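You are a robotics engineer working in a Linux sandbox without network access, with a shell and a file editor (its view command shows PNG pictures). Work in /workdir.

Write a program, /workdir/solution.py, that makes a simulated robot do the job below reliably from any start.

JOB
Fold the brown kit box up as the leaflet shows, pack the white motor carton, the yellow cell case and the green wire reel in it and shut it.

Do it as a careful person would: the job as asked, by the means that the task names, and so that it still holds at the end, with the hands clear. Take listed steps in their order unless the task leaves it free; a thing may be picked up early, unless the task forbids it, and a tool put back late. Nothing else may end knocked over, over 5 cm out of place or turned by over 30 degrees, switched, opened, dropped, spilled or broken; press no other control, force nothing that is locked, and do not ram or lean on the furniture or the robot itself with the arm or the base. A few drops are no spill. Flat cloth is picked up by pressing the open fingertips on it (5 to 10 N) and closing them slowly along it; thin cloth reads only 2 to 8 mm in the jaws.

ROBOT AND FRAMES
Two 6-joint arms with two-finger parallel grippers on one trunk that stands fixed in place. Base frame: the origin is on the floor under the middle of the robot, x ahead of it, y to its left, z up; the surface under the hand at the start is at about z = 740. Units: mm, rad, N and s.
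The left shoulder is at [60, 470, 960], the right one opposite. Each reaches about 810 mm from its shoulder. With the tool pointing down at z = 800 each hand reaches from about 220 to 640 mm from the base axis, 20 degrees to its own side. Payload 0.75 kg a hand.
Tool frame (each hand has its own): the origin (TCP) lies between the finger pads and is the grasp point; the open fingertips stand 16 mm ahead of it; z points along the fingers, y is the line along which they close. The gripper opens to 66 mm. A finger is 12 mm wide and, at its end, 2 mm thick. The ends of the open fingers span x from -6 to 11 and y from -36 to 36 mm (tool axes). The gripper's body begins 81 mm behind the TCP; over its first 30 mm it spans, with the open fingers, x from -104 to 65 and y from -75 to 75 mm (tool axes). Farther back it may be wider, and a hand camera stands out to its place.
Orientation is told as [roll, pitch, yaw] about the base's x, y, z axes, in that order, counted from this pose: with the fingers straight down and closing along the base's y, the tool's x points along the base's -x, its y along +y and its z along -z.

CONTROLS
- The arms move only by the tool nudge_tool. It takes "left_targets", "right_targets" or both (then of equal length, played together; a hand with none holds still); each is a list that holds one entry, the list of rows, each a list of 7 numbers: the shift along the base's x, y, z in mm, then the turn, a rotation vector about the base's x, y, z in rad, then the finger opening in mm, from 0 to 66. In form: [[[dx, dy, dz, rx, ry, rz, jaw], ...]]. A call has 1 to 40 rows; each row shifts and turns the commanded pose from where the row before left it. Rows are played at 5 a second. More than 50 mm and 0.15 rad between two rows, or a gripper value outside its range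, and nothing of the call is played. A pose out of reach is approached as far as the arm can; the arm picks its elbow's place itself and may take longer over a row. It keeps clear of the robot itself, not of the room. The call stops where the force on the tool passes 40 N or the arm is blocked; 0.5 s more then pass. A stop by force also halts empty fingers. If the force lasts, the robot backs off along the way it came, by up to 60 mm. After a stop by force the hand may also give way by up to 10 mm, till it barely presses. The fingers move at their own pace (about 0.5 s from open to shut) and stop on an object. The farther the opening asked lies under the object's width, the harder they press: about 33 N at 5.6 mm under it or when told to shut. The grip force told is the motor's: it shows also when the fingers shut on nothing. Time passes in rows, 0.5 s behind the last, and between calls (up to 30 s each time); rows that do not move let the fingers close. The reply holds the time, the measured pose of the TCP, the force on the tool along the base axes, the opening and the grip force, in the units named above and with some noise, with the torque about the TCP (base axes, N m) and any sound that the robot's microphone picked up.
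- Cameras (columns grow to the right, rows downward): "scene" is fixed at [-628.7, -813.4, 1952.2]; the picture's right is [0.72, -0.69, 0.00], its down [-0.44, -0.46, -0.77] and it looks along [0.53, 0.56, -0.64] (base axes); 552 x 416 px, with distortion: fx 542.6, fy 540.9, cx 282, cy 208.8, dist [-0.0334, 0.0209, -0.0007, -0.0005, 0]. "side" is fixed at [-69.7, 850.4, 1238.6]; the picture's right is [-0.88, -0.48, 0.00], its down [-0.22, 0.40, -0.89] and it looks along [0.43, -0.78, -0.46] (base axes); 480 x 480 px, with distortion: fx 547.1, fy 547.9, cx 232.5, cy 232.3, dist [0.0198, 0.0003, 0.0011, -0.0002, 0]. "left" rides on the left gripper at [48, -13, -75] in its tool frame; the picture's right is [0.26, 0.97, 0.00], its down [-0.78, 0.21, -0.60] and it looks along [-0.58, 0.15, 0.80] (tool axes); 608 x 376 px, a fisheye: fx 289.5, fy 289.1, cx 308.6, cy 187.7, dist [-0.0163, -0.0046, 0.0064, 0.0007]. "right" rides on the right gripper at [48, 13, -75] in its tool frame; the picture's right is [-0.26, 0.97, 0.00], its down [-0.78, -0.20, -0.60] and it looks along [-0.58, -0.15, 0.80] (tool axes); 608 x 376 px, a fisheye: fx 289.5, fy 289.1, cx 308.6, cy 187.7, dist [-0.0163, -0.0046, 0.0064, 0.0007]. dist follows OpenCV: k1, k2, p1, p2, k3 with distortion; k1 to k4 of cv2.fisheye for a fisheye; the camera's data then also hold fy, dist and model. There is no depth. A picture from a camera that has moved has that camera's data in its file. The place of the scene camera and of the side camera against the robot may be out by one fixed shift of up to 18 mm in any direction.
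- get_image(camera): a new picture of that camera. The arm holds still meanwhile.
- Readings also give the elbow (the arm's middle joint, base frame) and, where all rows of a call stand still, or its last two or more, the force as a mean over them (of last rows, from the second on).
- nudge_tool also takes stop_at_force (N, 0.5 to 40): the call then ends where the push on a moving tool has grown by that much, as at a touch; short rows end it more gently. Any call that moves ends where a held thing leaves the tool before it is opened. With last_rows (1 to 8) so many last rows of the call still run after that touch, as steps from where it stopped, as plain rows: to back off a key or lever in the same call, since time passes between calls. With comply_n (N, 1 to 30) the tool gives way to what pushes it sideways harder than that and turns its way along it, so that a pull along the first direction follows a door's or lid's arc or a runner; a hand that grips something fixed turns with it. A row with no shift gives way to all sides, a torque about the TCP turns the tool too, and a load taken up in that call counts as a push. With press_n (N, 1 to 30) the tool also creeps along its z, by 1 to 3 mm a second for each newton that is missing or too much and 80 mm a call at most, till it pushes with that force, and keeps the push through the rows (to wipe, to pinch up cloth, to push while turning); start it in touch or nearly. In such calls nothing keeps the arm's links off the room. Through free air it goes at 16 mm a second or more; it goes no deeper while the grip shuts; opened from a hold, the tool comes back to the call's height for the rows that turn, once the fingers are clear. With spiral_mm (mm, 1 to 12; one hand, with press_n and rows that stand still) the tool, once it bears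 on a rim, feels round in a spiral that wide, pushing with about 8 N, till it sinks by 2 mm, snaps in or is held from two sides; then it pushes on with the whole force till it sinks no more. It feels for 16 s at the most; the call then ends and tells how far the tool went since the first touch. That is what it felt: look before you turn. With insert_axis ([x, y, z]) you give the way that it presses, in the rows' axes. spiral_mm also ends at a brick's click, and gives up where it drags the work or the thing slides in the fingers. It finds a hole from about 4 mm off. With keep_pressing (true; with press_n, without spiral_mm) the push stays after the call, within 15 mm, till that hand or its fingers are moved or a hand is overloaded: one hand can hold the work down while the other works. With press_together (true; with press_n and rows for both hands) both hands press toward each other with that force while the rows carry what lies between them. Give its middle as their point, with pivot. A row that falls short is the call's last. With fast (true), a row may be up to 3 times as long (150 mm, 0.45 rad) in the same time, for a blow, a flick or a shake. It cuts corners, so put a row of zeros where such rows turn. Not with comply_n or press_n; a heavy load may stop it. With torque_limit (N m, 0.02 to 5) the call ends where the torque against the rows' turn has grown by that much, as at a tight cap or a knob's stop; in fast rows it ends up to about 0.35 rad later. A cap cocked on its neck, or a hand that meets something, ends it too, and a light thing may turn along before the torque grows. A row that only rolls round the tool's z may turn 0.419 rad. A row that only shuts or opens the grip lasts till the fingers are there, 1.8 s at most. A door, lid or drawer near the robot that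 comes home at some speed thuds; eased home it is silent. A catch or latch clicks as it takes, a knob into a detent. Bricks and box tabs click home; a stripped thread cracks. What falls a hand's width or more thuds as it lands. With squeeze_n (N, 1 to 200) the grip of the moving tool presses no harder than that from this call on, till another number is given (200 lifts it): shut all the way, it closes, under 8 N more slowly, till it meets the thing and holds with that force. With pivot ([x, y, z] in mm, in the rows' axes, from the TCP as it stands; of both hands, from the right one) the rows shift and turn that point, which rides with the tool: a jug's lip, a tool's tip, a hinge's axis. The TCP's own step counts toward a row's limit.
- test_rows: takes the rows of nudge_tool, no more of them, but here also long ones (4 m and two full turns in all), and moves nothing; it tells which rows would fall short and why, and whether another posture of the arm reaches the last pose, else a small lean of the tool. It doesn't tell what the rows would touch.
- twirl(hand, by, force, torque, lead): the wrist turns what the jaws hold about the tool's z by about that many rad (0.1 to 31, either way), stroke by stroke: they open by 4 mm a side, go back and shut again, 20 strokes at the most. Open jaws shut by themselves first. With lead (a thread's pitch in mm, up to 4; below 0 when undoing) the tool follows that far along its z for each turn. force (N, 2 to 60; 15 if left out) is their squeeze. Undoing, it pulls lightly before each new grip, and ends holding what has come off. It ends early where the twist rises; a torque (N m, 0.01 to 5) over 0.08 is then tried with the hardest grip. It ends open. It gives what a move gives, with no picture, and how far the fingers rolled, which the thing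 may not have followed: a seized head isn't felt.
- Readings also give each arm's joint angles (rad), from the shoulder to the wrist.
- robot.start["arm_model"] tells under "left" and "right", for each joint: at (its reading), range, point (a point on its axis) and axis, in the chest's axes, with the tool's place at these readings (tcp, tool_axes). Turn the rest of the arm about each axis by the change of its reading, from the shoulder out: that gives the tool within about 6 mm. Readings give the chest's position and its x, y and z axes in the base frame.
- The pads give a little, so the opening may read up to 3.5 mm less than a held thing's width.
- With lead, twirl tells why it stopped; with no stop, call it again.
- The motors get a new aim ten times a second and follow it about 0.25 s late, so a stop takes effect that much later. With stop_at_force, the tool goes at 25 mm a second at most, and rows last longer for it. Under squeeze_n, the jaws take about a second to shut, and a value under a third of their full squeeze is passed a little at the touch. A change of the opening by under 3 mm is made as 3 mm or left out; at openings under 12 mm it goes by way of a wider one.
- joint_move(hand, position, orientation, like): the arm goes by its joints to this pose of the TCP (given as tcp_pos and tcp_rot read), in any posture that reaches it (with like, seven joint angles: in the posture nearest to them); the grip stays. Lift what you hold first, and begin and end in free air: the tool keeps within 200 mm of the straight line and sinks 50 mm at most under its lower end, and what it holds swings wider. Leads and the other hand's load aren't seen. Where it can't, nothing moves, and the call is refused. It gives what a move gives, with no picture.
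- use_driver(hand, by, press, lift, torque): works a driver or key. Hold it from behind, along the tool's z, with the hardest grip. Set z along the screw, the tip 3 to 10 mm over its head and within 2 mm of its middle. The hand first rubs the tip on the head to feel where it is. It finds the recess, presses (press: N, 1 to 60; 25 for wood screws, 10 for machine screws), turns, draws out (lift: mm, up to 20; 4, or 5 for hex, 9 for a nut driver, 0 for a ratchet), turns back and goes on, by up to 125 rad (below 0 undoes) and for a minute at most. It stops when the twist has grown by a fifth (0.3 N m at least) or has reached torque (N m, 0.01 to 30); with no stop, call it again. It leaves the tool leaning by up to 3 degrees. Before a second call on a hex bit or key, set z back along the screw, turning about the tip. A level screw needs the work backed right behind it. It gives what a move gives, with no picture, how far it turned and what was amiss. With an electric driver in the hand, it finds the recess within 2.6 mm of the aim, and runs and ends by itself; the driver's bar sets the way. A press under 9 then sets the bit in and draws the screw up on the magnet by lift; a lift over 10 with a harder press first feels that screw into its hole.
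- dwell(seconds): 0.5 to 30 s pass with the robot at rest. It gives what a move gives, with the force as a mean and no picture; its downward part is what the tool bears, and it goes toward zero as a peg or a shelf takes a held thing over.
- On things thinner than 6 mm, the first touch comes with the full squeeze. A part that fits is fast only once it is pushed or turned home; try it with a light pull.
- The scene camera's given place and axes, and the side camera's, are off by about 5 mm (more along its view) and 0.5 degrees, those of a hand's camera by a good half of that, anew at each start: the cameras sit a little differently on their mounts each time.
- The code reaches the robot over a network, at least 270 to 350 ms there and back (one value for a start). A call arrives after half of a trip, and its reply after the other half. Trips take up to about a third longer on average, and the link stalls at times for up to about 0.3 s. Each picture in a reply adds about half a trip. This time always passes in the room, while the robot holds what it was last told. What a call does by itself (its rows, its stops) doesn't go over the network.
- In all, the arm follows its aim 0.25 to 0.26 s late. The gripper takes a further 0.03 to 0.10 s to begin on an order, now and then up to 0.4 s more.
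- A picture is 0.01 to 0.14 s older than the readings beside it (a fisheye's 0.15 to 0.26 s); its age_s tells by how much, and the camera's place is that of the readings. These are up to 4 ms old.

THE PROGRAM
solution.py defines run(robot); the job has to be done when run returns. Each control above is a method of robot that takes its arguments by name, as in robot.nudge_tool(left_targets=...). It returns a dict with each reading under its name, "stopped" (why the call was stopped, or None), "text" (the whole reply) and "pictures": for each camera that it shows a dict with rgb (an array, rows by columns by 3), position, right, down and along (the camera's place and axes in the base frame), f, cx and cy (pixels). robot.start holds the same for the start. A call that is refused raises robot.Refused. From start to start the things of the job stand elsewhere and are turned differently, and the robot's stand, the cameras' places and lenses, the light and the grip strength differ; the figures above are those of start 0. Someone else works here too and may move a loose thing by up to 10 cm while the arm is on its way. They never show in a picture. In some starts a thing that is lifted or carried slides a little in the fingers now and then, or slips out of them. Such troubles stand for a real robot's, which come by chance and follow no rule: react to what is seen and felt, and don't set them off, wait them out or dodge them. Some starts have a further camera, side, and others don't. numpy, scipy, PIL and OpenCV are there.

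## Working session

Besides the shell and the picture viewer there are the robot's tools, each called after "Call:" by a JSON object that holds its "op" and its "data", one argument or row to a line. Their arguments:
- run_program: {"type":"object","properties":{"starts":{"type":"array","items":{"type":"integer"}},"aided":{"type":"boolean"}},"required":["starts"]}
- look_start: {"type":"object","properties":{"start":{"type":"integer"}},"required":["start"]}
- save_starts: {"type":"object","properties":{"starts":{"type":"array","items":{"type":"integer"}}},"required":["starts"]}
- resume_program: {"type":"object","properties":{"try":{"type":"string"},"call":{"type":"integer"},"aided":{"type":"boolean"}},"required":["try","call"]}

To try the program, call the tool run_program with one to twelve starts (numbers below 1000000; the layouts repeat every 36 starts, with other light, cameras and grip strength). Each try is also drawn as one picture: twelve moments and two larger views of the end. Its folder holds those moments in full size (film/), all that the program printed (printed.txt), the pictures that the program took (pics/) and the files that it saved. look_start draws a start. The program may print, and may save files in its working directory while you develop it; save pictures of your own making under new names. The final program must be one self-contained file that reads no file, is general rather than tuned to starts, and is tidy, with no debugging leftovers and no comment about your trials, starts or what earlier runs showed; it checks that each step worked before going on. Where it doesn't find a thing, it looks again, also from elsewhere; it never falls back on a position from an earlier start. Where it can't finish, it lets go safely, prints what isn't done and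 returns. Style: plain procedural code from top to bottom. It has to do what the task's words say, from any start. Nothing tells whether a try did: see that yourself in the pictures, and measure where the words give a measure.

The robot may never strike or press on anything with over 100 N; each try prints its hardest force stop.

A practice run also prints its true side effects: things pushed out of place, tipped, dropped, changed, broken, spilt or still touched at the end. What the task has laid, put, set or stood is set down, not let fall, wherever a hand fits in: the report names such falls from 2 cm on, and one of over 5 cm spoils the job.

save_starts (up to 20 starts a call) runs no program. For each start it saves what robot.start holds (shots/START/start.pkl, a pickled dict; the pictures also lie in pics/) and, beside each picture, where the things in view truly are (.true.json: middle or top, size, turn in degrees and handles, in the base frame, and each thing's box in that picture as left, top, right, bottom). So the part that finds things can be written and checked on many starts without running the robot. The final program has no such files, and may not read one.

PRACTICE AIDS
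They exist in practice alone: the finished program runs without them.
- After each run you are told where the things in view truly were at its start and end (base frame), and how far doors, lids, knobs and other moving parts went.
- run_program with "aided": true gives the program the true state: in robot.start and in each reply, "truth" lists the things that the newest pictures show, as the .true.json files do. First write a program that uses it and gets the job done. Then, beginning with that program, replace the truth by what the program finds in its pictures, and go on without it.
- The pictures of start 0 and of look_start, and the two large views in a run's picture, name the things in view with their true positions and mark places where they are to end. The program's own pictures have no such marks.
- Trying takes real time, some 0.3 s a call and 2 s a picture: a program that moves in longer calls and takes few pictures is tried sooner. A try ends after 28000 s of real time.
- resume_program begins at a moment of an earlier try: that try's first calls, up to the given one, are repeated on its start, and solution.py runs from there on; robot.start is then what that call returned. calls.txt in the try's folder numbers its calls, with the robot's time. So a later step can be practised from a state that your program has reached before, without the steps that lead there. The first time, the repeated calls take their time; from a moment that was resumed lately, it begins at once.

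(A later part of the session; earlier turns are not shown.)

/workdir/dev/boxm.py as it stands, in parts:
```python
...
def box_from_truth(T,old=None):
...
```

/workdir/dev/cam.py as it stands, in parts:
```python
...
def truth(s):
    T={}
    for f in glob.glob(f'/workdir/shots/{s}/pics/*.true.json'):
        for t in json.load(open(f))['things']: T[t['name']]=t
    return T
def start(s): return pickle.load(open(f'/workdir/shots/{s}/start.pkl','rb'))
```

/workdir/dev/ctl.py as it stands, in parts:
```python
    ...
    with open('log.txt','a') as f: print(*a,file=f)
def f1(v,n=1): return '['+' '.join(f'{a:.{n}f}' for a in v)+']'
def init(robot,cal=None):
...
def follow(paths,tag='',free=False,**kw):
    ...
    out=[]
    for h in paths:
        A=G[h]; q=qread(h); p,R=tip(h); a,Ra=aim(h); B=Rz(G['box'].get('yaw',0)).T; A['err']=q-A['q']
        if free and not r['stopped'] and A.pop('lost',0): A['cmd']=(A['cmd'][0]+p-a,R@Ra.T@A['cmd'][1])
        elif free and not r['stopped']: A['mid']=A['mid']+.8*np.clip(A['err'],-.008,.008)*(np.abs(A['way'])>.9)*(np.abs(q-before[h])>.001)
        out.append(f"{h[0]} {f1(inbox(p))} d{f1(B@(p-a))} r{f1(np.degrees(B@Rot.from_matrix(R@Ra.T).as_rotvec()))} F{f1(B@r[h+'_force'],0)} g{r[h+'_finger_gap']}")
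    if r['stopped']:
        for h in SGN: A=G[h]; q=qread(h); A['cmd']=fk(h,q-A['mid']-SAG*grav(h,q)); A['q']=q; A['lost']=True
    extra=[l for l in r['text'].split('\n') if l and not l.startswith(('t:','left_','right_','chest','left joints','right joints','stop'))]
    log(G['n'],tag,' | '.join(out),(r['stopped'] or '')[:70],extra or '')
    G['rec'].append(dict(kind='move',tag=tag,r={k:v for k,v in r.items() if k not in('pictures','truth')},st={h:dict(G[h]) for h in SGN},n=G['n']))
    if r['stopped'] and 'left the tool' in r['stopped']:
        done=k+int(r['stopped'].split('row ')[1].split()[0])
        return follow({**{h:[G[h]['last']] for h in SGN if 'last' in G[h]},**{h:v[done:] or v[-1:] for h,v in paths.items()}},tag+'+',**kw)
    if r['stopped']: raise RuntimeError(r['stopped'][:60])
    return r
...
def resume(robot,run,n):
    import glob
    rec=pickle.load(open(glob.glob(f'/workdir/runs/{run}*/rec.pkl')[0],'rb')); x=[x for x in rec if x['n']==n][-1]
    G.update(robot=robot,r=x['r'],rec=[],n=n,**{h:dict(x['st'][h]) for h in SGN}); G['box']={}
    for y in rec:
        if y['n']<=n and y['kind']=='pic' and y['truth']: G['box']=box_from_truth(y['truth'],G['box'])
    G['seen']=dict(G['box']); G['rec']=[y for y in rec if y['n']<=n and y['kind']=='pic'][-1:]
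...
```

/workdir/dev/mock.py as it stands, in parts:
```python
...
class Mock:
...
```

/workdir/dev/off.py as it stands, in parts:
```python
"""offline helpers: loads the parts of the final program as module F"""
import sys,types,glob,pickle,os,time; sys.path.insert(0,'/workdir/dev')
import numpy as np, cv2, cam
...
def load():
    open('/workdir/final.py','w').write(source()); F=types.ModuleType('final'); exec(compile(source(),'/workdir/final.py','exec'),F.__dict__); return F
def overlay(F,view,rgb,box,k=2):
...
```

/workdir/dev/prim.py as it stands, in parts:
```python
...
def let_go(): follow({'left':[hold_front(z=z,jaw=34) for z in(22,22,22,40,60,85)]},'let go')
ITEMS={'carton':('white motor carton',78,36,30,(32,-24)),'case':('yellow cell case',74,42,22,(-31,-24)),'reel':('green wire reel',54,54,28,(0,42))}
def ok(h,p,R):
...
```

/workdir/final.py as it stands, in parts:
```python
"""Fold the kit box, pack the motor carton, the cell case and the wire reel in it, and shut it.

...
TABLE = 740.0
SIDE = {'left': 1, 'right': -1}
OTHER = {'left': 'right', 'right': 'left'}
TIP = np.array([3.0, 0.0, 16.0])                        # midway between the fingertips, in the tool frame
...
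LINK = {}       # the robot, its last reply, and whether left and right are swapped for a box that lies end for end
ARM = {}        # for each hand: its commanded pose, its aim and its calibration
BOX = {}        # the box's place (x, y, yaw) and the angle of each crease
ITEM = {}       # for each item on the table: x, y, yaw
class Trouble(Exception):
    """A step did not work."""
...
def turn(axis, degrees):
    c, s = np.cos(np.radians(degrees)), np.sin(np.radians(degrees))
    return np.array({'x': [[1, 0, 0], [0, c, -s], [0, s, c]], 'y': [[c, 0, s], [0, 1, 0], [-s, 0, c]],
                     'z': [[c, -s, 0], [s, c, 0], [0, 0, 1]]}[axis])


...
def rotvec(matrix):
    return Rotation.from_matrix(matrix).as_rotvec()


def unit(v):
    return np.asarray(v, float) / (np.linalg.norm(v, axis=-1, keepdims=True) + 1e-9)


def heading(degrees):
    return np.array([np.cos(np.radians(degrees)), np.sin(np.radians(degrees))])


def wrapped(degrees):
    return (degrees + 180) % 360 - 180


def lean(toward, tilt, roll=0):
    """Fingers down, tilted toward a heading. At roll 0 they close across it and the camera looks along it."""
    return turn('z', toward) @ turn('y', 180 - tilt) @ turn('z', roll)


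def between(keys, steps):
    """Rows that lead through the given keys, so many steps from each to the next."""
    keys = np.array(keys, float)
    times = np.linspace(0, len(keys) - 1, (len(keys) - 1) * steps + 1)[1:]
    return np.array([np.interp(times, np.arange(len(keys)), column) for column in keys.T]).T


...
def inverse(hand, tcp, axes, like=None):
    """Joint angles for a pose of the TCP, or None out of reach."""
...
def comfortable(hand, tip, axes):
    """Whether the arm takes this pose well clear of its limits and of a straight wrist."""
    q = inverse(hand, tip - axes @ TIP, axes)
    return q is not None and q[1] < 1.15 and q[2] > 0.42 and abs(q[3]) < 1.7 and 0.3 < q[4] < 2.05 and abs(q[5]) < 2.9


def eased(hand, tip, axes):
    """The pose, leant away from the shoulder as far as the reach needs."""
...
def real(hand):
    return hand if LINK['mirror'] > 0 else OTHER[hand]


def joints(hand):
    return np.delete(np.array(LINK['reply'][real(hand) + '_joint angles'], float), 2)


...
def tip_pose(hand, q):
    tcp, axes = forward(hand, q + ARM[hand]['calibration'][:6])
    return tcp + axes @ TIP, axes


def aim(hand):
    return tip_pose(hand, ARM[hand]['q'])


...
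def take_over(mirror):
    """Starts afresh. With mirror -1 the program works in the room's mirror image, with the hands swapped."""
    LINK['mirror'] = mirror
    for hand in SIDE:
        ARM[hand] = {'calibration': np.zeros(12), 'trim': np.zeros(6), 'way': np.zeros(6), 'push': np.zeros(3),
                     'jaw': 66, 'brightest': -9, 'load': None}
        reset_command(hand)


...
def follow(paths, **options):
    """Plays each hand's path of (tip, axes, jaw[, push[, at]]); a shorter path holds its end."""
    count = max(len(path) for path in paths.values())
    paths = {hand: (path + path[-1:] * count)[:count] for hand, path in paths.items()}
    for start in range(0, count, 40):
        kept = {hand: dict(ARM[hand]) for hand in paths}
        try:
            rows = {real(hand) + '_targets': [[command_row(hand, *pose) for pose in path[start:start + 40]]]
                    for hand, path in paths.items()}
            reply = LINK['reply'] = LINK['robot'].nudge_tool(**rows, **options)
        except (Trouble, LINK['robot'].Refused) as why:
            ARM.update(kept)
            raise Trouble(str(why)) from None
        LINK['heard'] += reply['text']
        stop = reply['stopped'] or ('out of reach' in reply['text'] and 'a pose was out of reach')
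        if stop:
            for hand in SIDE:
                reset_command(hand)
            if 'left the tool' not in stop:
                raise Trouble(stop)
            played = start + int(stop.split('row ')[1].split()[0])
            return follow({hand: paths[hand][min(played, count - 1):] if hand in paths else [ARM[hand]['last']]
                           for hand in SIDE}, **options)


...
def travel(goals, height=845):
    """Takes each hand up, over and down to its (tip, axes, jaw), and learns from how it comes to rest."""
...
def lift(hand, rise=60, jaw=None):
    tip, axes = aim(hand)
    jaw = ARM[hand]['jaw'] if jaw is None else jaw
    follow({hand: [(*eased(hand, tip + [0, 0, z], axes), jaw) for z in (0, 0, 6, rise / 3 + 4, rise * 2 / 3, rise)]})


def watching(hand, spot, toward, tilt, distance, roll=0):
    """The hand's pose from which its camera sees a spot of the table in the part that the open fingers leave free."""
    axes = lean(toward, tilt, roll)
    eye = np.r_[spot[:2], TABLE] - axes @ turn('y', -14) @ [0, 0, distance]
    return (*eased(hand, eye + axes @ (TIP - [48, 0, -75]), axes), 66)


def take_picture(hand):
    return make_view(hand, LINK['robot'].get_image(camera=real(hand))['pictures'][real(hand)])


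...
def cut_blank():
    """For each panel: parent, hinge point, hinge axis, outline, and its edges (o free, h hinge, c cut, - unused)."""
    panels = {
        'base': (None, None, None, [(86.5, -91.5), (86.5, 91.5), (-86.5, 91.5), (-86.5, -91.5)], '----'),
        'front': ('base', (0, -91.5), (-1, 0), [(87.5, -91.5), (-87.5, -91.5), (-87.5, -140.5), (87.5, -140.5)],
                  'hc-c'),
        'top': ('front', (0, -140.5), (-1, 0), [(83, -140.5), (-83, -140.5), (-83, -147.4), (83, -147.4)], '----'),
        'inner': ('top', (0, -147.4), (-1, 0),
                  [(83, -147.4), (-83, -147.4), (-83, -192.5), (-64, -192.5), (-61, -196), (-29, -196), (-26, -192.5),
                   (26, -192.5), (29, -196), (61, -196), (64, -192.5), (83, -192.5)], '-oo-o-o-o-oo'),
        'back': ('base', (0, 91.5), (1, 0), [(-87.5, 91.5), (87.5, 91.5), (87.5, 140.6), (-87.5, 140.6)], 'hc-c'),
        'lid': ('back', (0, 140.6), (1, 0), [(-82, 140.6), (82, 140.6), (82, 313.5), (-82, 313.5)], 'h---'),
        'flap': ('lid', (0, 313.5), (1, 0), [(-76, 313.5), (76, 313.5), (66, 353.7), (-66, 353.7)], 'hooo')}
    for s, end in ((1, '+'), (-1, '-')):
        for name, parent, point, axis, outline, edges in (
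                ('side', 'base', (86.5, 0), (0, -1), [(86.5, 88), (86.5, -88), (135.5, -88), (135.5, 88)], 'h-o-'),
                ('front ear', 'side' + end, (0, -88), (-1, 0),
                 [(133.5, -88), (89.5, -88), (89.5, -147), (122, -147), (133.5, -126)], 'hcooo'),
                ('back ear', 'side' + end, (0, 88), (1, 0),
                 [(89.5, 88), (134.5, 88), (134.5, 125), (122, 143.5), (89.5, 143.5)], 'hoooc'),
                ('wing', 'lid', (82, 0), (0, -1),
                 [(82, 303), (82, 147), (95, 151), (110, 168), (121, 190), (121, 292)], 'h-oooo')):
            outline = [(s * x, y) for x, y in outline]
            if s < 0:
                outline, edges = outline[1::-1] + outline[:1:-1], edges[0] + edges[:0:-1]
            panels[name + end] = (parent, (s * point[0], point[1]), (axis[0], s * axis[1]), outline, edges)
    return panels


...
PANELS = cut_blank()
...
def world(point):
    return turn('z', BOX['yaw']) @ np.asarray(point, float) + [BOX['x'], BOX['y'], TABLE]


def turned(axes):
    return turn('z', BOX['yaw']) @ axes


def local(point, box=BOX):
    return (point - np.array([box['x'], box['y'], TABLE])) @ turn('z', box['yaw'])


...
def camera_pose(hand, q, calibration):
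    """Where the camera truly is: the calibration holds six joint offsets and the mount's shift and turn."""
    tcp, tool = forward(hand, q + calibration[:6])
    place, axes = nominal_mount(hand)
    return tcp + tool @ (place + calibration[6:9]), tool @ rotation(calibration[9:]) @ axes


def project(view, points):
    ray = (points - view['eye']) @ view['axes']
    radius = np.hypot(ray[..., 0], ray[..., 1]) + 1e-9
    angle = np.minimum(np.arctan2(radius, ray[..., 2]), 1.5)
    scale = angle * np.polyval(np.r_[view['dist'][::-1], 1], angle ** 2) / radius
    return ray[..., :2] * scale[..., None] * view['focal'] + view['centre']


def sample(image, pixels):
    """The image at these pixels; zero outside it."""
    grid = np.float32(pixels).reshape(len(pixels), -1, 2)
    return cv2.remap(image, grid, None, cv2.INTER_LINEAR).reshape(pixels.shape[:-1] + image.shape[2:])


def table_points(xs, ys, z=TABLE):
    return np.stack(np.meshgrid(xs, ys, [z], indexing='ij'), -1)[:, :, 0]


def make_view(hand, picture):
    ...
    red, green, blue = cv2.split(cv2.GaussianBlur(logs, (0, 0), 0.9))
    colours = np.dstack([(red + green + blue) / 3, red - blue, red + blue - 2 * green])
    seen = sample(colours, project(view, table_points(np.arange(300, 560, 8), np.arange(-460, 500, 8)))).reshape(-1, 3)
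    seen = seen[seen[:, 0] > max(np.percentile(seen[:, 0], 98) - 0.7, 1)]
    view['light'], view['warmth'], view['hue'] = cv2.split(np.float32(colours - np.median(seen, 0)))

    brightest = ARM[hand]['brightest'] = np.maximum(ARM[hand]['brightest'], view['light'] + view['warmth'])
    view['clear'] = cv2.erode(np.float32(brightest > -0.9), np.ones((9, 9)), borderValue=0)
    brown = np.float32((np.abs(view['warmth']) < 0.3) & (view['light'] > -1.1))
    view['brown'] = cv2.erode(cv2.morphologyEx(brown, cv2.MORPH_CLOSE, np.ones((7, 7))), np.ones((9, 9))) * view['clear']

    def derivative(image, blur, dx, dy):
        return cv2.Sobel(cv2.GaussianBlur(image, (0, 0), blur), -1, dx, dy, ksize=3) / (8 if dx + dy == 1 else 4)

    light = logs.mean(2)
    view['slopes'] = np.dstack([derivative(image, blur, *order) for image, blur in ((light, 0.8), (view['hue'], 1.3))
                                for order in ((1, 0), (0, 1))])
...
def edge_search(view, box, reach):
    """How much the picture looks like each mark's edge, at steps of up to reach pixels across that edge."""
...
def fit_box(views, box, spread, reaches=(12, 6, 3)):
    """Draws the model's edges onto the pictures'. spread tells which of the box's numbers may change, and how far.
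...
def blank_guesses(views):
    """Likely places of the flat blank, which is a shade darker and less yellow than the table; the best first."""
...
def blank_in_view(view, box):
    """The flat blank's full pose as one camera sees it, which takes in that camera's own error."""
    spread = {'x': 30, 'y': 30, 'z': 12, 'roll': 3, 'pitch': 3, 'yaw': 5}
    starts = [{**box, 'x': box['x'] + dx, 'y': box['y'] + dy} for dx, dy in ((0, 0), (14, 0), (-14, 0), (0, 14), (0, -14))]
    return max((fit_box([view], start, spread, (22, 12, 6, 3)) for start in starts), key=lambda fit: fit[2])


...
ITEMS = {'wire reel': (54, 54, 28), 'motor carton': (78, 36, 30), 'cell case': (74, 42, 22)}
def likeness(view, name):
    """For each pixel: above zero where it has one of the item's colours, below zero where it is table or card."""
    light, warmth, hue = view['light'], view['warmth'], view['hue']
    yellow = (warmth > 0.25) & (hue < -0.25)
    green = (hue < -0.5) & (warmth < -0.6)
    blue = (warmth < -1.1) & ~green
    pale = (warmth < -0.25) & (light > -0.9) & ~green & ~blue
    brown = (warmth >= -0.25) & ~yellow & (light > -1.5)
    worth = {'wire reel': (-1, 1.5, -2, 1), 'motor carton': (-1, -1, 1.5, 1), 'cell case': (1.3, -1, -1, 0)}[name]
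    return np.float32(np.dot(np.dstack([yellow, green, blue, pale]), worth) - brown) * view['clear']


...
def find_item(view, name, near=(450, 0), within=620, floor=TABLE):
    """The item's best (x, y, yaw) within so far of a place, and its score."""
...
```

View /workdir/m.png

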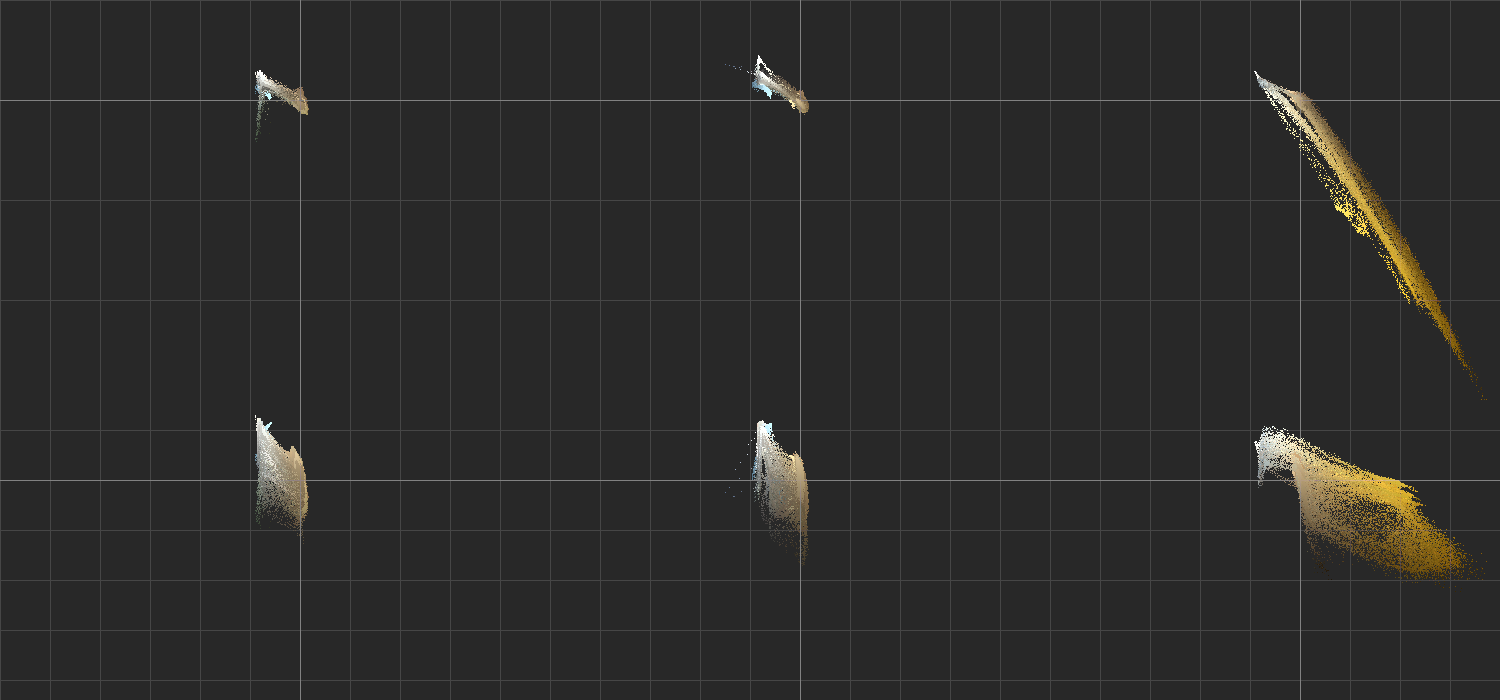

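```bash
cd /workdir/src; sed -i "s/np.abs(view\['warmth'\]) < 0.3/np.abs(view['warmth']) < 0.22/" p3_see.py; sed -i 's/warmth < -0.25/warmth < -0.2/; s/warmth >= -0.25/warmth >= -0.2/; s/(hue < -0.5) & (warmth < -0.6)/(hue < -0.3) \& (warmth < -0.3)/; s/warmth < -1.1/warmth < -0.8/' p4_find.py
cat > p5_look.py <<'E'

# ---------------------------------------------------------------- looking

def both_pictures(spots, toward, tilt, distance):
    travel({hand: watching(hand, spots[hand], toward * SIDE[hand], tilt, distance) for hand in SIDE})
    return [take_picture(hand) for hand in SIDE]


def survey():
    """Finds the flat blank on the table, roughly, looking again from elsewhere if need be."""
    views = []
    for x, y, tilt in ((370, 170, 0), (430, 120, 10), (360, 260, -6)):
        views += both_pictures({hand: (x, y * SIDE[hand]) for hand in SIDE}, 0, tilt, 390)
        for guess in blank_guesses(views):
            fits = [blank_in_view(view, guess) for view in views[-2:]]
            box, _, found, _ = max(fits, key=lambda fit: fit[2] / (fit[3] + 20))
            if any(fit[2] > 0.84 * fit[3] + 5 for fit in fits):
                BOX.clear()
                BOX.update(dict.fromkeys(list(PANELS)[1:], 0.0), x=box['x'], y=box['y'], yaw=box['yaw'])
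                return views
    raise Trouble('the flat box was not found')


def apparent_pose(view, calibration, place):
    """The pose in which a view, placed as it is, shows the blank, if this calibration and place are the true ones."""
    eye, axes = camera_pose(view['hand'], view['q'], calibration)
    error = view['axes'] @ axes.T
    middle = view['eye'] + error @ (np.r_[place[:2], TABLE + 1.5] - eye) - [0, 0, TABLE + 1.5]
    return np.r_[middle, Rotation.from_matrix(error @ turn('z', place[2])).as_euler('XYZ', degrees=True)]


def solve_calibration(views):
    """Fits both arms' joint offsets, their cameras' mounts and the blank's place; tells how well each view agrees."""
    sightings = []
    for view in views:
        box, information, found, count = blank_in_view(view, BOX)
        if found > 0.82 * count + 5:
            spread = np.linalg.inv(information + np.eye(6) * 1e-4) * 2 + np.diag([0.5, 0.5, 0.5, 0.1, 0.1, 0.1]) ** 2
            pose = np.array([box[name] for name in ('x', 'y', 'z', 'roll', 'pitch', 'yaw')])
            sightings.append((view, pose, np.linalg.inv(np.linalg.cholesky(spread))))
    usual = np.tile([0.03] * 3 + [0.05] * 3 + [2.5] * 3 + [0.005] * 3, 2)

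    def misfits(numbers):
        arms = dict(zip(SIDE, (numbers[:24] * usual).reshape(2, 12)))
        errors = [apparent_pose(view, arms[view['hand']], numbers[24:]) - pose for view, pose, _ in sightings]
        return np.concatenate([numbers[:24]] + [weigh @ np.r_[error[:5], wrapped(error[5])]
                                                for error, (_, _, weigh) in zip(errors, sightings)])

    result = least_squares(misfits, np.r_[np.zeros(24), BOX['x'], BOX['y'], BOX['yaw']], loss='soft_l1', f_scale=2)
    BOX.update(zip(('x', 'y', 'yaw'), result.x[24:]))
    for hand, calibration in zip(SIDE, (result.x[:24] * usual).reshape(2, 12)):
        ARM[hand]['calibration'] = calibration
    for view in views:
        view['eye'], view['axes'] = camera_pose(view['hand'], view['q'], ARM[view['hand']]['calibration'])
    return [(view['hand'], np.sqrt(np.mean(error ** 2)))
            for (view, _, _), error in zip(sightings, result.fun[24:].reshape(-1, 6))]


def calibrate():
    """Looks at the flat blank in many postures to learn where the fingertips truly are. Returns the views."""
    for _ in range(3):
        views = survey()
        if abs(wrapped(BOX['yaw'])) < 90:
            take_over(-LINK['mirror'])
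            views = survey()
        ends = {'left': world([0, -20, 0]), 'right': world([0, 190, 0])}
        for hand, s in SIDE.items():
            travel({OTHER[hand]: watching(OTHER[hand], (420, -400 * s), 0, 10, 330)})
            views.append(take_picture(OTHER[hand]))
            spot = np.clip(ends[hand][0], 370, 470), s * np.clip(s * ends[hand][1], 40, 220)
            for toward, tilt, roll, distance in ((0, -22, 0, 250), (-45, 0, 0, 300), (-90, 32, 0, 270), (-100, 0, 0, 220),
                                                 (-90, 25, -90, 250), (0, 15, 0, 210), (-90, 25, 90, 250),
                                                 (50, -15, 0, 260), (100, 0, 0, 230), (70, 25, 0, 260)):
                pose = watching(hand, spot, toward * s, tilt, distance, roll * s)
                if comfortable(hand, *pose[:2]) and pose[0][0] > 285:
                    travel({hand: pose})
                    views.append(take_picture(hand))
        solve_calibration(views)
        agreeing = [hand for hand, misfit in solve_calibration(views) if misfit < 2.5]
        if min(agreeing.count(hand) for hand in SIDE) >= 6:
            return views
    raise Trouble('the cameras could not be calibrated on the flat box')


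def match_score(views, box):
    return sum((edge_search(view, box, 2)['match'].max(1).clip(0, 1.1) - 0.55).sum() for view in views)


def look(*changed):
    """Sees the box from both sides and updates its place and its creases; the named creases may stand anyhow."""
    spots = {'left': (420, 150), 'right': (420, -130)} if BOX['back'] < 20 else {'left': (400, 60), 'right': (400, -30)}
    views = both_pictures(spots, -90, 18, 400)
    box = fit_box(views, BOX, {'x': 15, 'y': 15, 'yaw': 4}, (16, 8, 4))[0]
    for name in changed:
        box = max(({**box, name: angle} for angle in np.arange(-6.0, 120, 3)), key=lambda guess: match_score(views, guess))
    spread = {'x': 10, 'y': 10, 'yaw': 3, **{name: 2 for name in list(PANELS)[1:] if abs(box[name]) > 5}}
    BOX.update(fit_box(views, box, spread, (6, 3))[0])
    return views

E
cat > p6_fold.py <<'E'

# ---------------------------------------------------------------- folding

WORK = {'x': 408.0, 'y': 85.0, 'yaw': 180.0}    # where both hands reach every crease of the flat blank
TRAY = {'x': 450.0, 'y': 15.0, 'yaw': 90.0}     # where the tray is packed and shut, its lid toward the robot

# For each flap: the hand that starts it, a point of its crease, its outward heading, its length, the hand's heading
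# against that one, and how far inside the crease the inner finger stands.
FLAPS = {'side+': ('left', (86.5, -55), 0, 49, 90, 8), 'side-': ('left', (-86.5, -55), 180, 49, -90, 8),
         'wing+': ('right', (82, 255), 0, 39, -90, 8), 'wing-': ('right', (-82, 255), 180, 39, 90, 8),
         'flap': ('right', (0, 313.5), 90, 40, 90, 8), 'inner': ('left', (0, -147.4), -90, 45.1, -90, 3)}


def pose(tip, axes, jaw, push=(0, 0, 0), at=TIP):
    """A pose of a path, given in the box frame."""
    return world(tip), turned(axes), jaw, turned(np.array(push, float)), at


def poses_between(start, goal, count):
    """The box's places along a slide to the goal."""
    shift = {key: wrapped(goal[key] - start[key]) if key == 'yaw' else goal[key] - start[key] for key in goal}
    return [{key: start[key] + k * shift[key] for key in goal} for k in np.r_[np.linspace(0, 1, count + 1)[1:], 1]]


def lies_at(goal, mm, degrees):
    return max(abs(BOX['x'] - goal['x']), abs(BOX['y'] - goal['y'])) < mm and abs(wrapped(BOX['yaw'] - goal['yaw'])) < degrees


def drag_blank(attempt):
    """Slides the blank to the work place under the shut fingertips of both hands."""
    spots = {}
    for hand, usual, others in (('left', -35, (-35,)), ('right', 210, (150, 180, 210))):
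        spots[hand] = min(((x, y) for x in range(-60, 61, 15) for y in others), key=lambda spot: abs(spot[0])
                          + abs(spot[1] - usual) + 5 * max(0, 330 - world([*spot, 0])[0]))

    def finger(hand, z, force=0):
        return pose([*spots[hand], z], lean(100 * SIDE[hand], 10, 90 * SIDE[hand]), 0, (0, 0, -force))

    for hand in SIDE:
        travel({hand: finger(hand, 25)})
    force = 7 + 2 * attempt
    follow({hand: [finger(hand, *key) for key in ((14,), (7,), (3, 3), (3, force), (3, force))] for hand in SIDE},
           squeeze_n=200)
    paths = {hand: [] for hand in SIDE}
    for place in poses_between(dict(BOX), WORK, 12):
        BOX.update(place)
        for hand in SIDE:
            paths[hand].append(finger(hand, 3, force))
    follow({hand: paths[hand] + [finger(hand, z) for z in (3, 12, 40, 70)] for hand in SIDE})


def pin(hand, spot, axes, force):
    """Holds the blank down with shut fingertips."""
    travel({hand: pose([*spot, 25], axes, 0)})
    follow({hand: [pose([*spot, z], axes, 0, (0, 0, -push))
                   for z, push in ((14, 0), (7, 0), (3, 0), (3, 4), (3, 8), (3, force), (3, force))]}, squeeze_n=200)


def prise_up(name, attempt):
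    """Starts a flat flap: one finger holds the card inside the crease, the other pad lifts the flap by its edge."""
    hand, crease, outward, length, toward, inset = FLAPS[name]
    frame, origin = turn('z', outward), np.r_[crease, 1.5]
    upright, bias = lean(toward, 8 if name == 'side-' else 5), (-0.7, -1.2, 0)[attempt % 3]

    def at(x, z, apart, tilt, jaw, push=0):
        """The inner fingertip x outside the crease and z above it, the hand rolled about it by tilt."""
        rolled = frame @ turn('y', -tilt - bias)
        half, axes = rolled @ [apart / 2, 0, 0], rolled @ upright
        return pose(origin + frame @ [x, 0, z] + half, axes, min(jaw, 66), (0, 0, -push), TIP - axes.T @ half)

    def held(least):
        """How far apart the fingers are and where the inner one stands, if they still hold the flap."""
        if gap(hand) < least:
            raise Trouble(f'the {name} panel slipped from the fingers')
        tip, axes = tip_pose(hand, joints(hand))
        across = axes[:, 1] @ turned(frame)
        return gap(hand), ((local(tip) - origin) @ frame - np.sign(across[0]) * across * gap(hand) / 2)[0]

    # Bring the outer finger against the edge, pinch, and roll the edge off the table.
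    g, x = length + inset + 2, -inset - 5
    travel({hand: at(x + 6, 14, g, -5, g + 6)})
    follow({hand: [at(x + 6, z, g, -5, g + 6) for z in (9, 6, 4)]
            + [at(x + out, 3.2, g, -5, g + out, 2) for out in (6, 3.5, 1, 0, 0)]}, squeeze_n=200)
    level = -np.degrees(3 / g) - 0.3
    follow({hand: [at(x, 1.5, g, level, jaw, push) for jaw, push in ((g, 5), (g, 10), (g, 14))]
            + [at(x, 1.5, g, tilt, length - 8, 14) for tilt in (level, level, -2, -0.5, 2, 5)]}, squeeze_n=7)
    g, x = held(length - 5)
    follow({hand: [at(x - 1, 1.5, g, tilt, length - 10, 14) for tilt in (8, 12, 16, 20, 24)]}, squeeze_n=11)

    # The edge now stays a little off the table: take it deeper on the pad and lever the flap well up.
    g, x = held(length - 7)
    width = length * heading(10)[0]
    wide = min(66, width + inset + 8)
    anew = x + max(g + 1.5 - length, 0) / heading(24)[0] + width + 6 - wide
    follow({hand: [at(x, 1.5, g, tilt, g + 3, 10) for tilt in (18, 13, 9)] + [at(x, 3, g, 9, g + 3)]
            + [at(x - (wide - g) / 2, 5, wide, 9, wide)] * 2
            + [at(anew, z, wide, -1.5, wide, push) for z, push in ((6, 0), (5, 0), (3, 0), (1.5, 5), (1.5, 10), (1.5, 14))]},
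           squeeze_n=200)
    follow({hand: [at(anew, 1.5, wide, -1.5, width - 12, 14)] * 3}, squeeze_n=12)
    g, x = held(width - 9)
    follow({hand: [at(x, 1.5, g, tilt, width - 12, 14) for tilt in np.linspace(-1.5, 48, 11)[1:]]})
    BOX[name] = 14 if name == 'inner' else 26
    g, x = held(width - 9)
    follow({hand: [at(x, 1.5, g, tilt, g + 3, 10) for tilt in (42, 36, 30, 24)] + [at(x, 3, g, 20, g + 8)]
            + [at(x - 4, z, g + 10, tilt, g + 14) for z, tilt in ((6, 16), (6, 12), (20, 6), (45, 0), (70, 0))]},
           squeeze_n=200)


def overbend(angle):
    """How far a crease has to be bent to come to rest at this angle."""
    return angle / 0.6 + 12


def push_over(name, peak):
    """Bends a started flap over to the peak angle with one pad, while the other hand holds the blank."""
    _, crease, outward, length, _, _ = FLAPS[name]
    frame, origin = turn('z', outward), np.r_[crease, 1.5]
    if name == 'flap':
        hand, axes = 'right', lean(180, 3)
        pin('left', (0, 150), lean(90, 38), 14)
    else:
        middle = 0 if name.startswith('side') else 238
        hand = 'left' if name in ('side-', 'wing+') else 'right'
        axes, origin[1] = lean(90 * SIDE[hand], 34), middle - 20 * SIDE[hand]
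        pin(OTHER[hand], (-52 * np.sign(crease[0]), middle + 20 * SIDE[hand]), lean(-90 * SIDE[hand], 38), 14)
    corner = 5 * np.hypot(*axes[:2, 2])

    def at(angle, clear=0, share=1, rise=0, depth=8):
        """The outer pad on the flap at this angle, or clear outside it, with a share of the force that it takes."""
        (c, s), arm, apart = heading(angle), length - depth, np.interp(angle, [40, 95], [64, 18])
        if angle < 90:
            x, z = length * c + 1.5 * s, length * s - 1.5 * c - depth
            push = [-share * max((1.25 * angle + 22) / length, 2.5), 0, 0]
        else:
            x, z = arm * c + 1.5 * s, arm * s - 1.5 * c
            force = share * ((1.25 * angle + 22) / arm + (length > 45) * np.interp(angle, [125, 145], [0, 8]))
            push = [-force * s, 0, force * c]
        return pose(origin + frame @ [x + clear - apart / 2, 0, z + corner + rise], axes, apart, frame @ push,
                    TIP + axes.T @ frame @ [apart / 2, 0, 0])

    travel({hand: at(26, 10, 0, 25)})
    upright = min(peak, 100)
    back = min(peak - 5, 95) if peak > 130 else 0.6 * peak
    follow({hand: [at(26, *key, 10) for key in ((10, 0, 12), (10, 0, 3), (9, 0, 0), (5, 0, 0), (2, 0.3, 0), (0, 0.7, 0))]
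            + [at(angle, 0, 1, 0, np.interp(angle, [26, 90], [10, 8])) for angle in np.linspace(26, upright, 15)[1:]]
            + [at(angle) for angle in np.r_[np.arange(upright, peak, 6), peak, peak]]}, squeeze_n=200)
    LINK['robot'].dwell(seconds=2)
    BOX[name] = 0.6 * (peak - 12)
    follow({hand: [at(angle, 0, (angle - back) / (peak - back)) for angle in np.linspace(peak, back, 9)[1:]]
            + [at(back, clear, 0, rise) for clear, rise in ((6, 0), (10, 2), (11, 12), (11, 30), (11, 55))]})
    lift(OTHER[hand], 70)


def fold_ear(name, peak):
    """Pinches an ear of an upright side wall from above and turns it in."""
    sx, sy = 1 if name[-1] == '+' else -1, -1 if name.startswith('front') else 1
    hand, radius = ('left', 42) if sy < 0 else ('right', 39)
    pin(OTHER[hand], (0, 225 if sy < 0 else -165), lean(100 * sy, 10, 90 * sy), 8)

    def at(angle, jaw, z=30):
        swung = turn('z', angle * sx * sy)
        tip = np.array([86.5 * sx, 88 * sy, 0]) + swung @ [0, sy * radius, z]
        return (*eased(hand, world(tip), turned(swung @ lean(90 * sx * sy, 0))), jaw)

    first = np.clip(BOX[name], -25, 90)
    travel({hand: at(first, 56, 70)})
    follow({hand: [at(first, 56, z) for z in (55, 42, 30, 30)] + [at(first, jaw) for jaw in (30, 0, 0, 0)]}, squeeze_n=200)
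    if not 1 < gap(hand) < 8:
        raise Trouble(f'the {name} panel is not between the fingers')
    follow({hand: [at(angle, 0) for angle in np.r_[np.linspace(first, peak, 24)[1:], peak]]})
    LINK['robot'].dwell(seconds=2)
    BOX[name] = 88
    follow({hand: [at(angle, 0) for angle in np.linspace(peak, 88, 9)[1:]] + [at(88, 24, z) for z in (30, 30, 45, 65, 90)]})
    lift(OTHER[hand])


def roll_front(attempt):
    """Raises the front wall, rolls its inner wall over the ears and presses its tabs home."""
    def at(inside, z, tilt, apart, inward=0, up=0, jaw=None):
        """The left hand's inner fingertip so far inside the front crease, the hand leaning out by tilt."""
        rolled = turn('x', tilt)
        half, axes = rolled @ [0, apart / 2, 0], rolled @ lean(180, 3)
        return pose([-45, inside - 91.5, z] - half, axes, apart if jaw is None else jaw, (0, inward, up),
                    TIP + axes.T @ half)

    def ridge(z, force=0):
        """The right hand's lower fingertip on the fold over the far tab."""
        axes = lean(225, 37, -90)
        return pose([66, -85.5, z] + 2 * np.sign(axes[2, 1]) * axes[:, 1], axes, 0, (0, 0, -force))

    pin('right', (0, 25), lean(-90, 35, -90), 14)
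    travel({'left': at(-120, 12, 31, 0)})
    follow({'left': [at(-118, 6, 31, 0), at(-114, 3, 31, 0), at(-109, 2.5, 31, 0)] + [at(*key) for key in between(
        [(-105, 2.5, 31, 0, 1, 0), (-98, 6, 33, 0, 3, 0), (-90, 22, 35, 0, 3, 0), (-79, 40, 35, 0, 2, 0),
         (-60, 55, 35, 0, 2, 0), (-38, 63, 35, 0, 1, 0)], 3)]}, squeeze_n=200)
    BOX.update(front=52, top=39, inner=79)
    follow({'left': [at(*key) for key in between(
        [(-38, 63, 35, 0, 1, 0), (-30, 67, 30, 25, 1, 0), (-22, 70, 25, 50, 1, 0), (-22, 70, 25, 50, 1, 0),
         (0, 72, 20, 50, 1, 0), (16, 68, 20, 50, 1, -1), (27, 60, 20, 50, 1, -2), (30, 52, 20, 48, 0, -3),
         (30, 44, 18, 40, 0, -4), (28, 36, 15, 34, 0, -4), (25, 29, 10, 28, 0, -3), (21, 24, 5, 22, 0, -2)], 3)]})
    LINK['heard'] = ''
    follow({'left': [at(inside, z, 0, apart, 0, -3, 0) for inside, z, apart in ((18, 21, 19), (15, 19, 16), (12, 18, 13))]
            + [at(8.4, z, 0, 10, 0, -force, 0) for z, force in ((18, 3), (18, 3), (16, 6), (15, 9), (14, 12), (13, 14))]})
    follow({'left': [at(8.4, 14, 0, 10, 0, -6, 0)] * 2})
    lift('right', 75)
    travel({'right': ridge(75)}, 815)
    follow({'right': [ridge(*key) for key in ((68,), (62,), (58,), (56, 4), (55, 8), (54, 12), (53, 16), (52, 18),
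                                              (51, 21), (51, 23), (51, 23))]})
    follow({'left': [at(8.4, z, 0, 10, jaw=14) for z in (14, 14, 14, 17, 20, 20, 20, 20)]})
    if LINK['heard'].count('click') >= 2:
        BOX.update(front=90, top=90, inner=89)
    follow({'left': [at(8.4, z, 0, 10, jaw=jaw) for z, jaw in ((20, 30), (20, 30), (20, 50), (40, 50), (65, 50), (85, 50))]})
    lift('right')


def on_lid(back, lid, along, outside=0):
    """A point so far along the lid and outside it, with the back wall and the lid at these angles."""
    c, s = heading(back + lid)
    return np.r_[0, [91.5, 1.5] + 49.1 * heading(back) + along * np.array([c, s]) + outside * np.array([s, -c])]


def tipped(point, angle):
    return turn('x', angle) @ np.add(point, [0, 93, 0]) - [0, 93, 0]


def on_front_wall(tilt, z=22, jaw=0, angle=0):
    return pose(tipped([50, -88, z], angle), turn('x', angle) @ lean(180, tilt), jaw)


def take_front_wall(tilt):
    travel({'left': on_front_wall(tilt, 75, 40)})
    follow({'left': [on_front_wall(tilt, z, jaw) for z, jaw in ((58, 40), (40, 40), (28, 40), (22, 40), (22, 20),
                                                                 (22, 0), (22, 0), (22, 0))]}, squeeze_n=200)
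    if not 5 < gap('left') < 14:
        raise Trouble('the front wall is not between the fingers')


def leave_front_wall(tilt):
    follow({'left': [on_front_wall(tilt, z, 34) for z in (22, 22, 22, 40, 60, 85)]})


def raise_lid(attempt):
    """Tips the tray by its front wall so that a finger gets under the lid, and creases back wall and lid upward."""
    def under(angle, back, lid, clear=0):
        tilt = np.interp(angle + back + lid, [30, 80], [45, 35])
        slope = max(angle + back + lid, 114 - tilt)
        edge = tipped(on_lid(back, lid, 173, 1.5), angle)
        return pose(edge + np.r_[-10, (clear + 2) * heading(slope - 90) - 18 * heading(slope)], lean(-105, tilt, 90), 0)

    take_front_wall(4)
    follow({'left': [on_front_wall(4, angle=angle) for angle in np.linspace(0, 22, 8)]})
    travel({'right': under(22, -6, -3, 35)}, 900)
    keys = between([(22, -6, -3, 35), (22, -6, -3, 0), (22, 6, 4, 0), (18, 22, 10, 0), (10, 42, 12, 0), (3, 66, 12, 0),
                    (0, 90, 14, 0), (0, 90, 30, 0), (0, 90, 47, 0)], 4)
    follow({'right': [under(*key) for key in keys], 'left': [on_front_wall(4, angle=key[0]) for key in keys]})
    BOX.update(back=38, lid=18)
    follow({'right': [under(0, *key) for key in between([(90, 47, 0), (72, 34, 0), (52, 20, 0), (44, 18, 45)], 4)]})
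    lift('right')
    leave_front_wall(4)


def turn_tray(attempt):
    take_front_wall(20)
    path = []
    for place in poses_between(dict(BOX), TRAY, 18):
        BOX.update(place)
        path.append(on_front_wall(20))
    follow({'left': path})
    leave_front_wall(20)

E
cat > p7_pack.py <<'E'

# ---------------------------------------------------------------- the items

def spot_item(views, name):
    place, score = max((find_item(view, name) for view in views), key=lambda found: found[1])
    if score > 1.5:
        ITEM[name] = place
    return score > 1.5


def search_item(name):
    """Looks over the table for an item from one place after another."""
    for x, y, toward, tilt in ((380, 380, 0, 0), (520, 380, 0, 18), (420, 400, 50, 10), (420, 200, 0, 5), (560, 250, -30, 25)):
        if spot_item(both_pictures({hand: (x, y * SIDE[hand]) for hand in SIDE}, toward, tilt, 360), name):
            return
    raise Trouble(f'the {name} was not found')


def grasp_plan(name, hand, place, goal, headings):
    """The hand's axes at an item and at its goal, with the least lean and twist that the arm takes at both."""
    plans = []
    for tilt in (0, 8, 16, 24, 32):
        for toward in range(-180, 180, 15) if name == 'wire reel' else (place[2], place[2] + 180):
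            for roll in (0, 180):
                for final in headings:
                    ends = (np.r_[place[:2], TABLE + 9], lean(toward, tilt, roll)), (goal, lean(final, tilt, roll))
                    if all(comfortable(hand, tip + [0, 0, rise], axes) for tip, axes in ends for rise in (0, 80)):
                        twists = [inverse(hand, tip - axes @ TIP, axes)[5] for tip, axes in ends]
                        plans.append((tilt + 5 * np.abs(twists).sum(), len(plans), ends[0][1], ends[1][1]))
    if not plans:
        raise Trouble(f'the {name} is out of reach')
    return min(plans)[2:]


def carry(name, goal, headings):
    """Looks at an item from close by, takes it across its width and sets it down with the fingertips at the goal."""
    width = ITEMS[name][1]
    hand = 'left' if ITEM[name][1] > 0 else 'right'
    for _ in range(5):
        here, (grip, final) = np.r_[ITEM[name][:2], TABLE + 9], grasp_plan(name, hand, ITEM[name], goal, headings)
        travel({hand: (here + [0, 0, 80] - 20 * grip[:, 2], grip, 66)})
        place, score = find_item(take_picture(hand), name, here[:2], 140)
        if score < 1.3:
            search_item(name)
            continue
        ITEM[name] = place
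        if np.linalg.norm(place[:2] - here[:2]) < 15:
            break
    else:
        raise Trouble(f'the {name} was not seen from close by')
    here, (grip, final) = np.r_[ITEM[name][:2], TABLE + 9], grasp_plan(name, hand, ITEM[name], goal, headings)
    travel({hand: (here + [0, 0, 50], grip, 66)}, TABLE + 59)
    follow({hand: [(here + [0, 0, z], grip, 66) for z in (35, 20, 8, 0, 0)] + [(here, grip, 0)] * 6}, squeeze_n=25)

    def check_hold():
        if not width - 8 < gap(hand) < width + 4:
            ARM[hand]['load'] = None
            raise Trouble(f'the {name} is not in the fingers')

    check_hold()
    ARM[hand]['load'] = name
    follow({hand: [(here + [0, 0, z], grip, 0) for z in (3, 8, 14, 14)]})
    check_hold()
    travel({hand: (goal + [0, 0, 62], final, 0)}, TABLE + 74)
    check_hold()
    follow({hand: [(goal + [0, 0, z], final, 0) for z in (45, 25, 10, 3, 0)] + [(goal, final, 0, (0, 0, -3))] * 2})
    ARM[hand]['load'] = None
    follow({hand: [(goal + [0, 0, z], final, min(66, width + 9)) for z in (0, 0, 0, 12, 35, 60, 90)]}, squeeze_n=200)
    ITEM[name] = np.r_[goal[:2], np.degrees(np.arctan2(final[1, 1], final[0, 1])) + 90]


def in_the_way(place):
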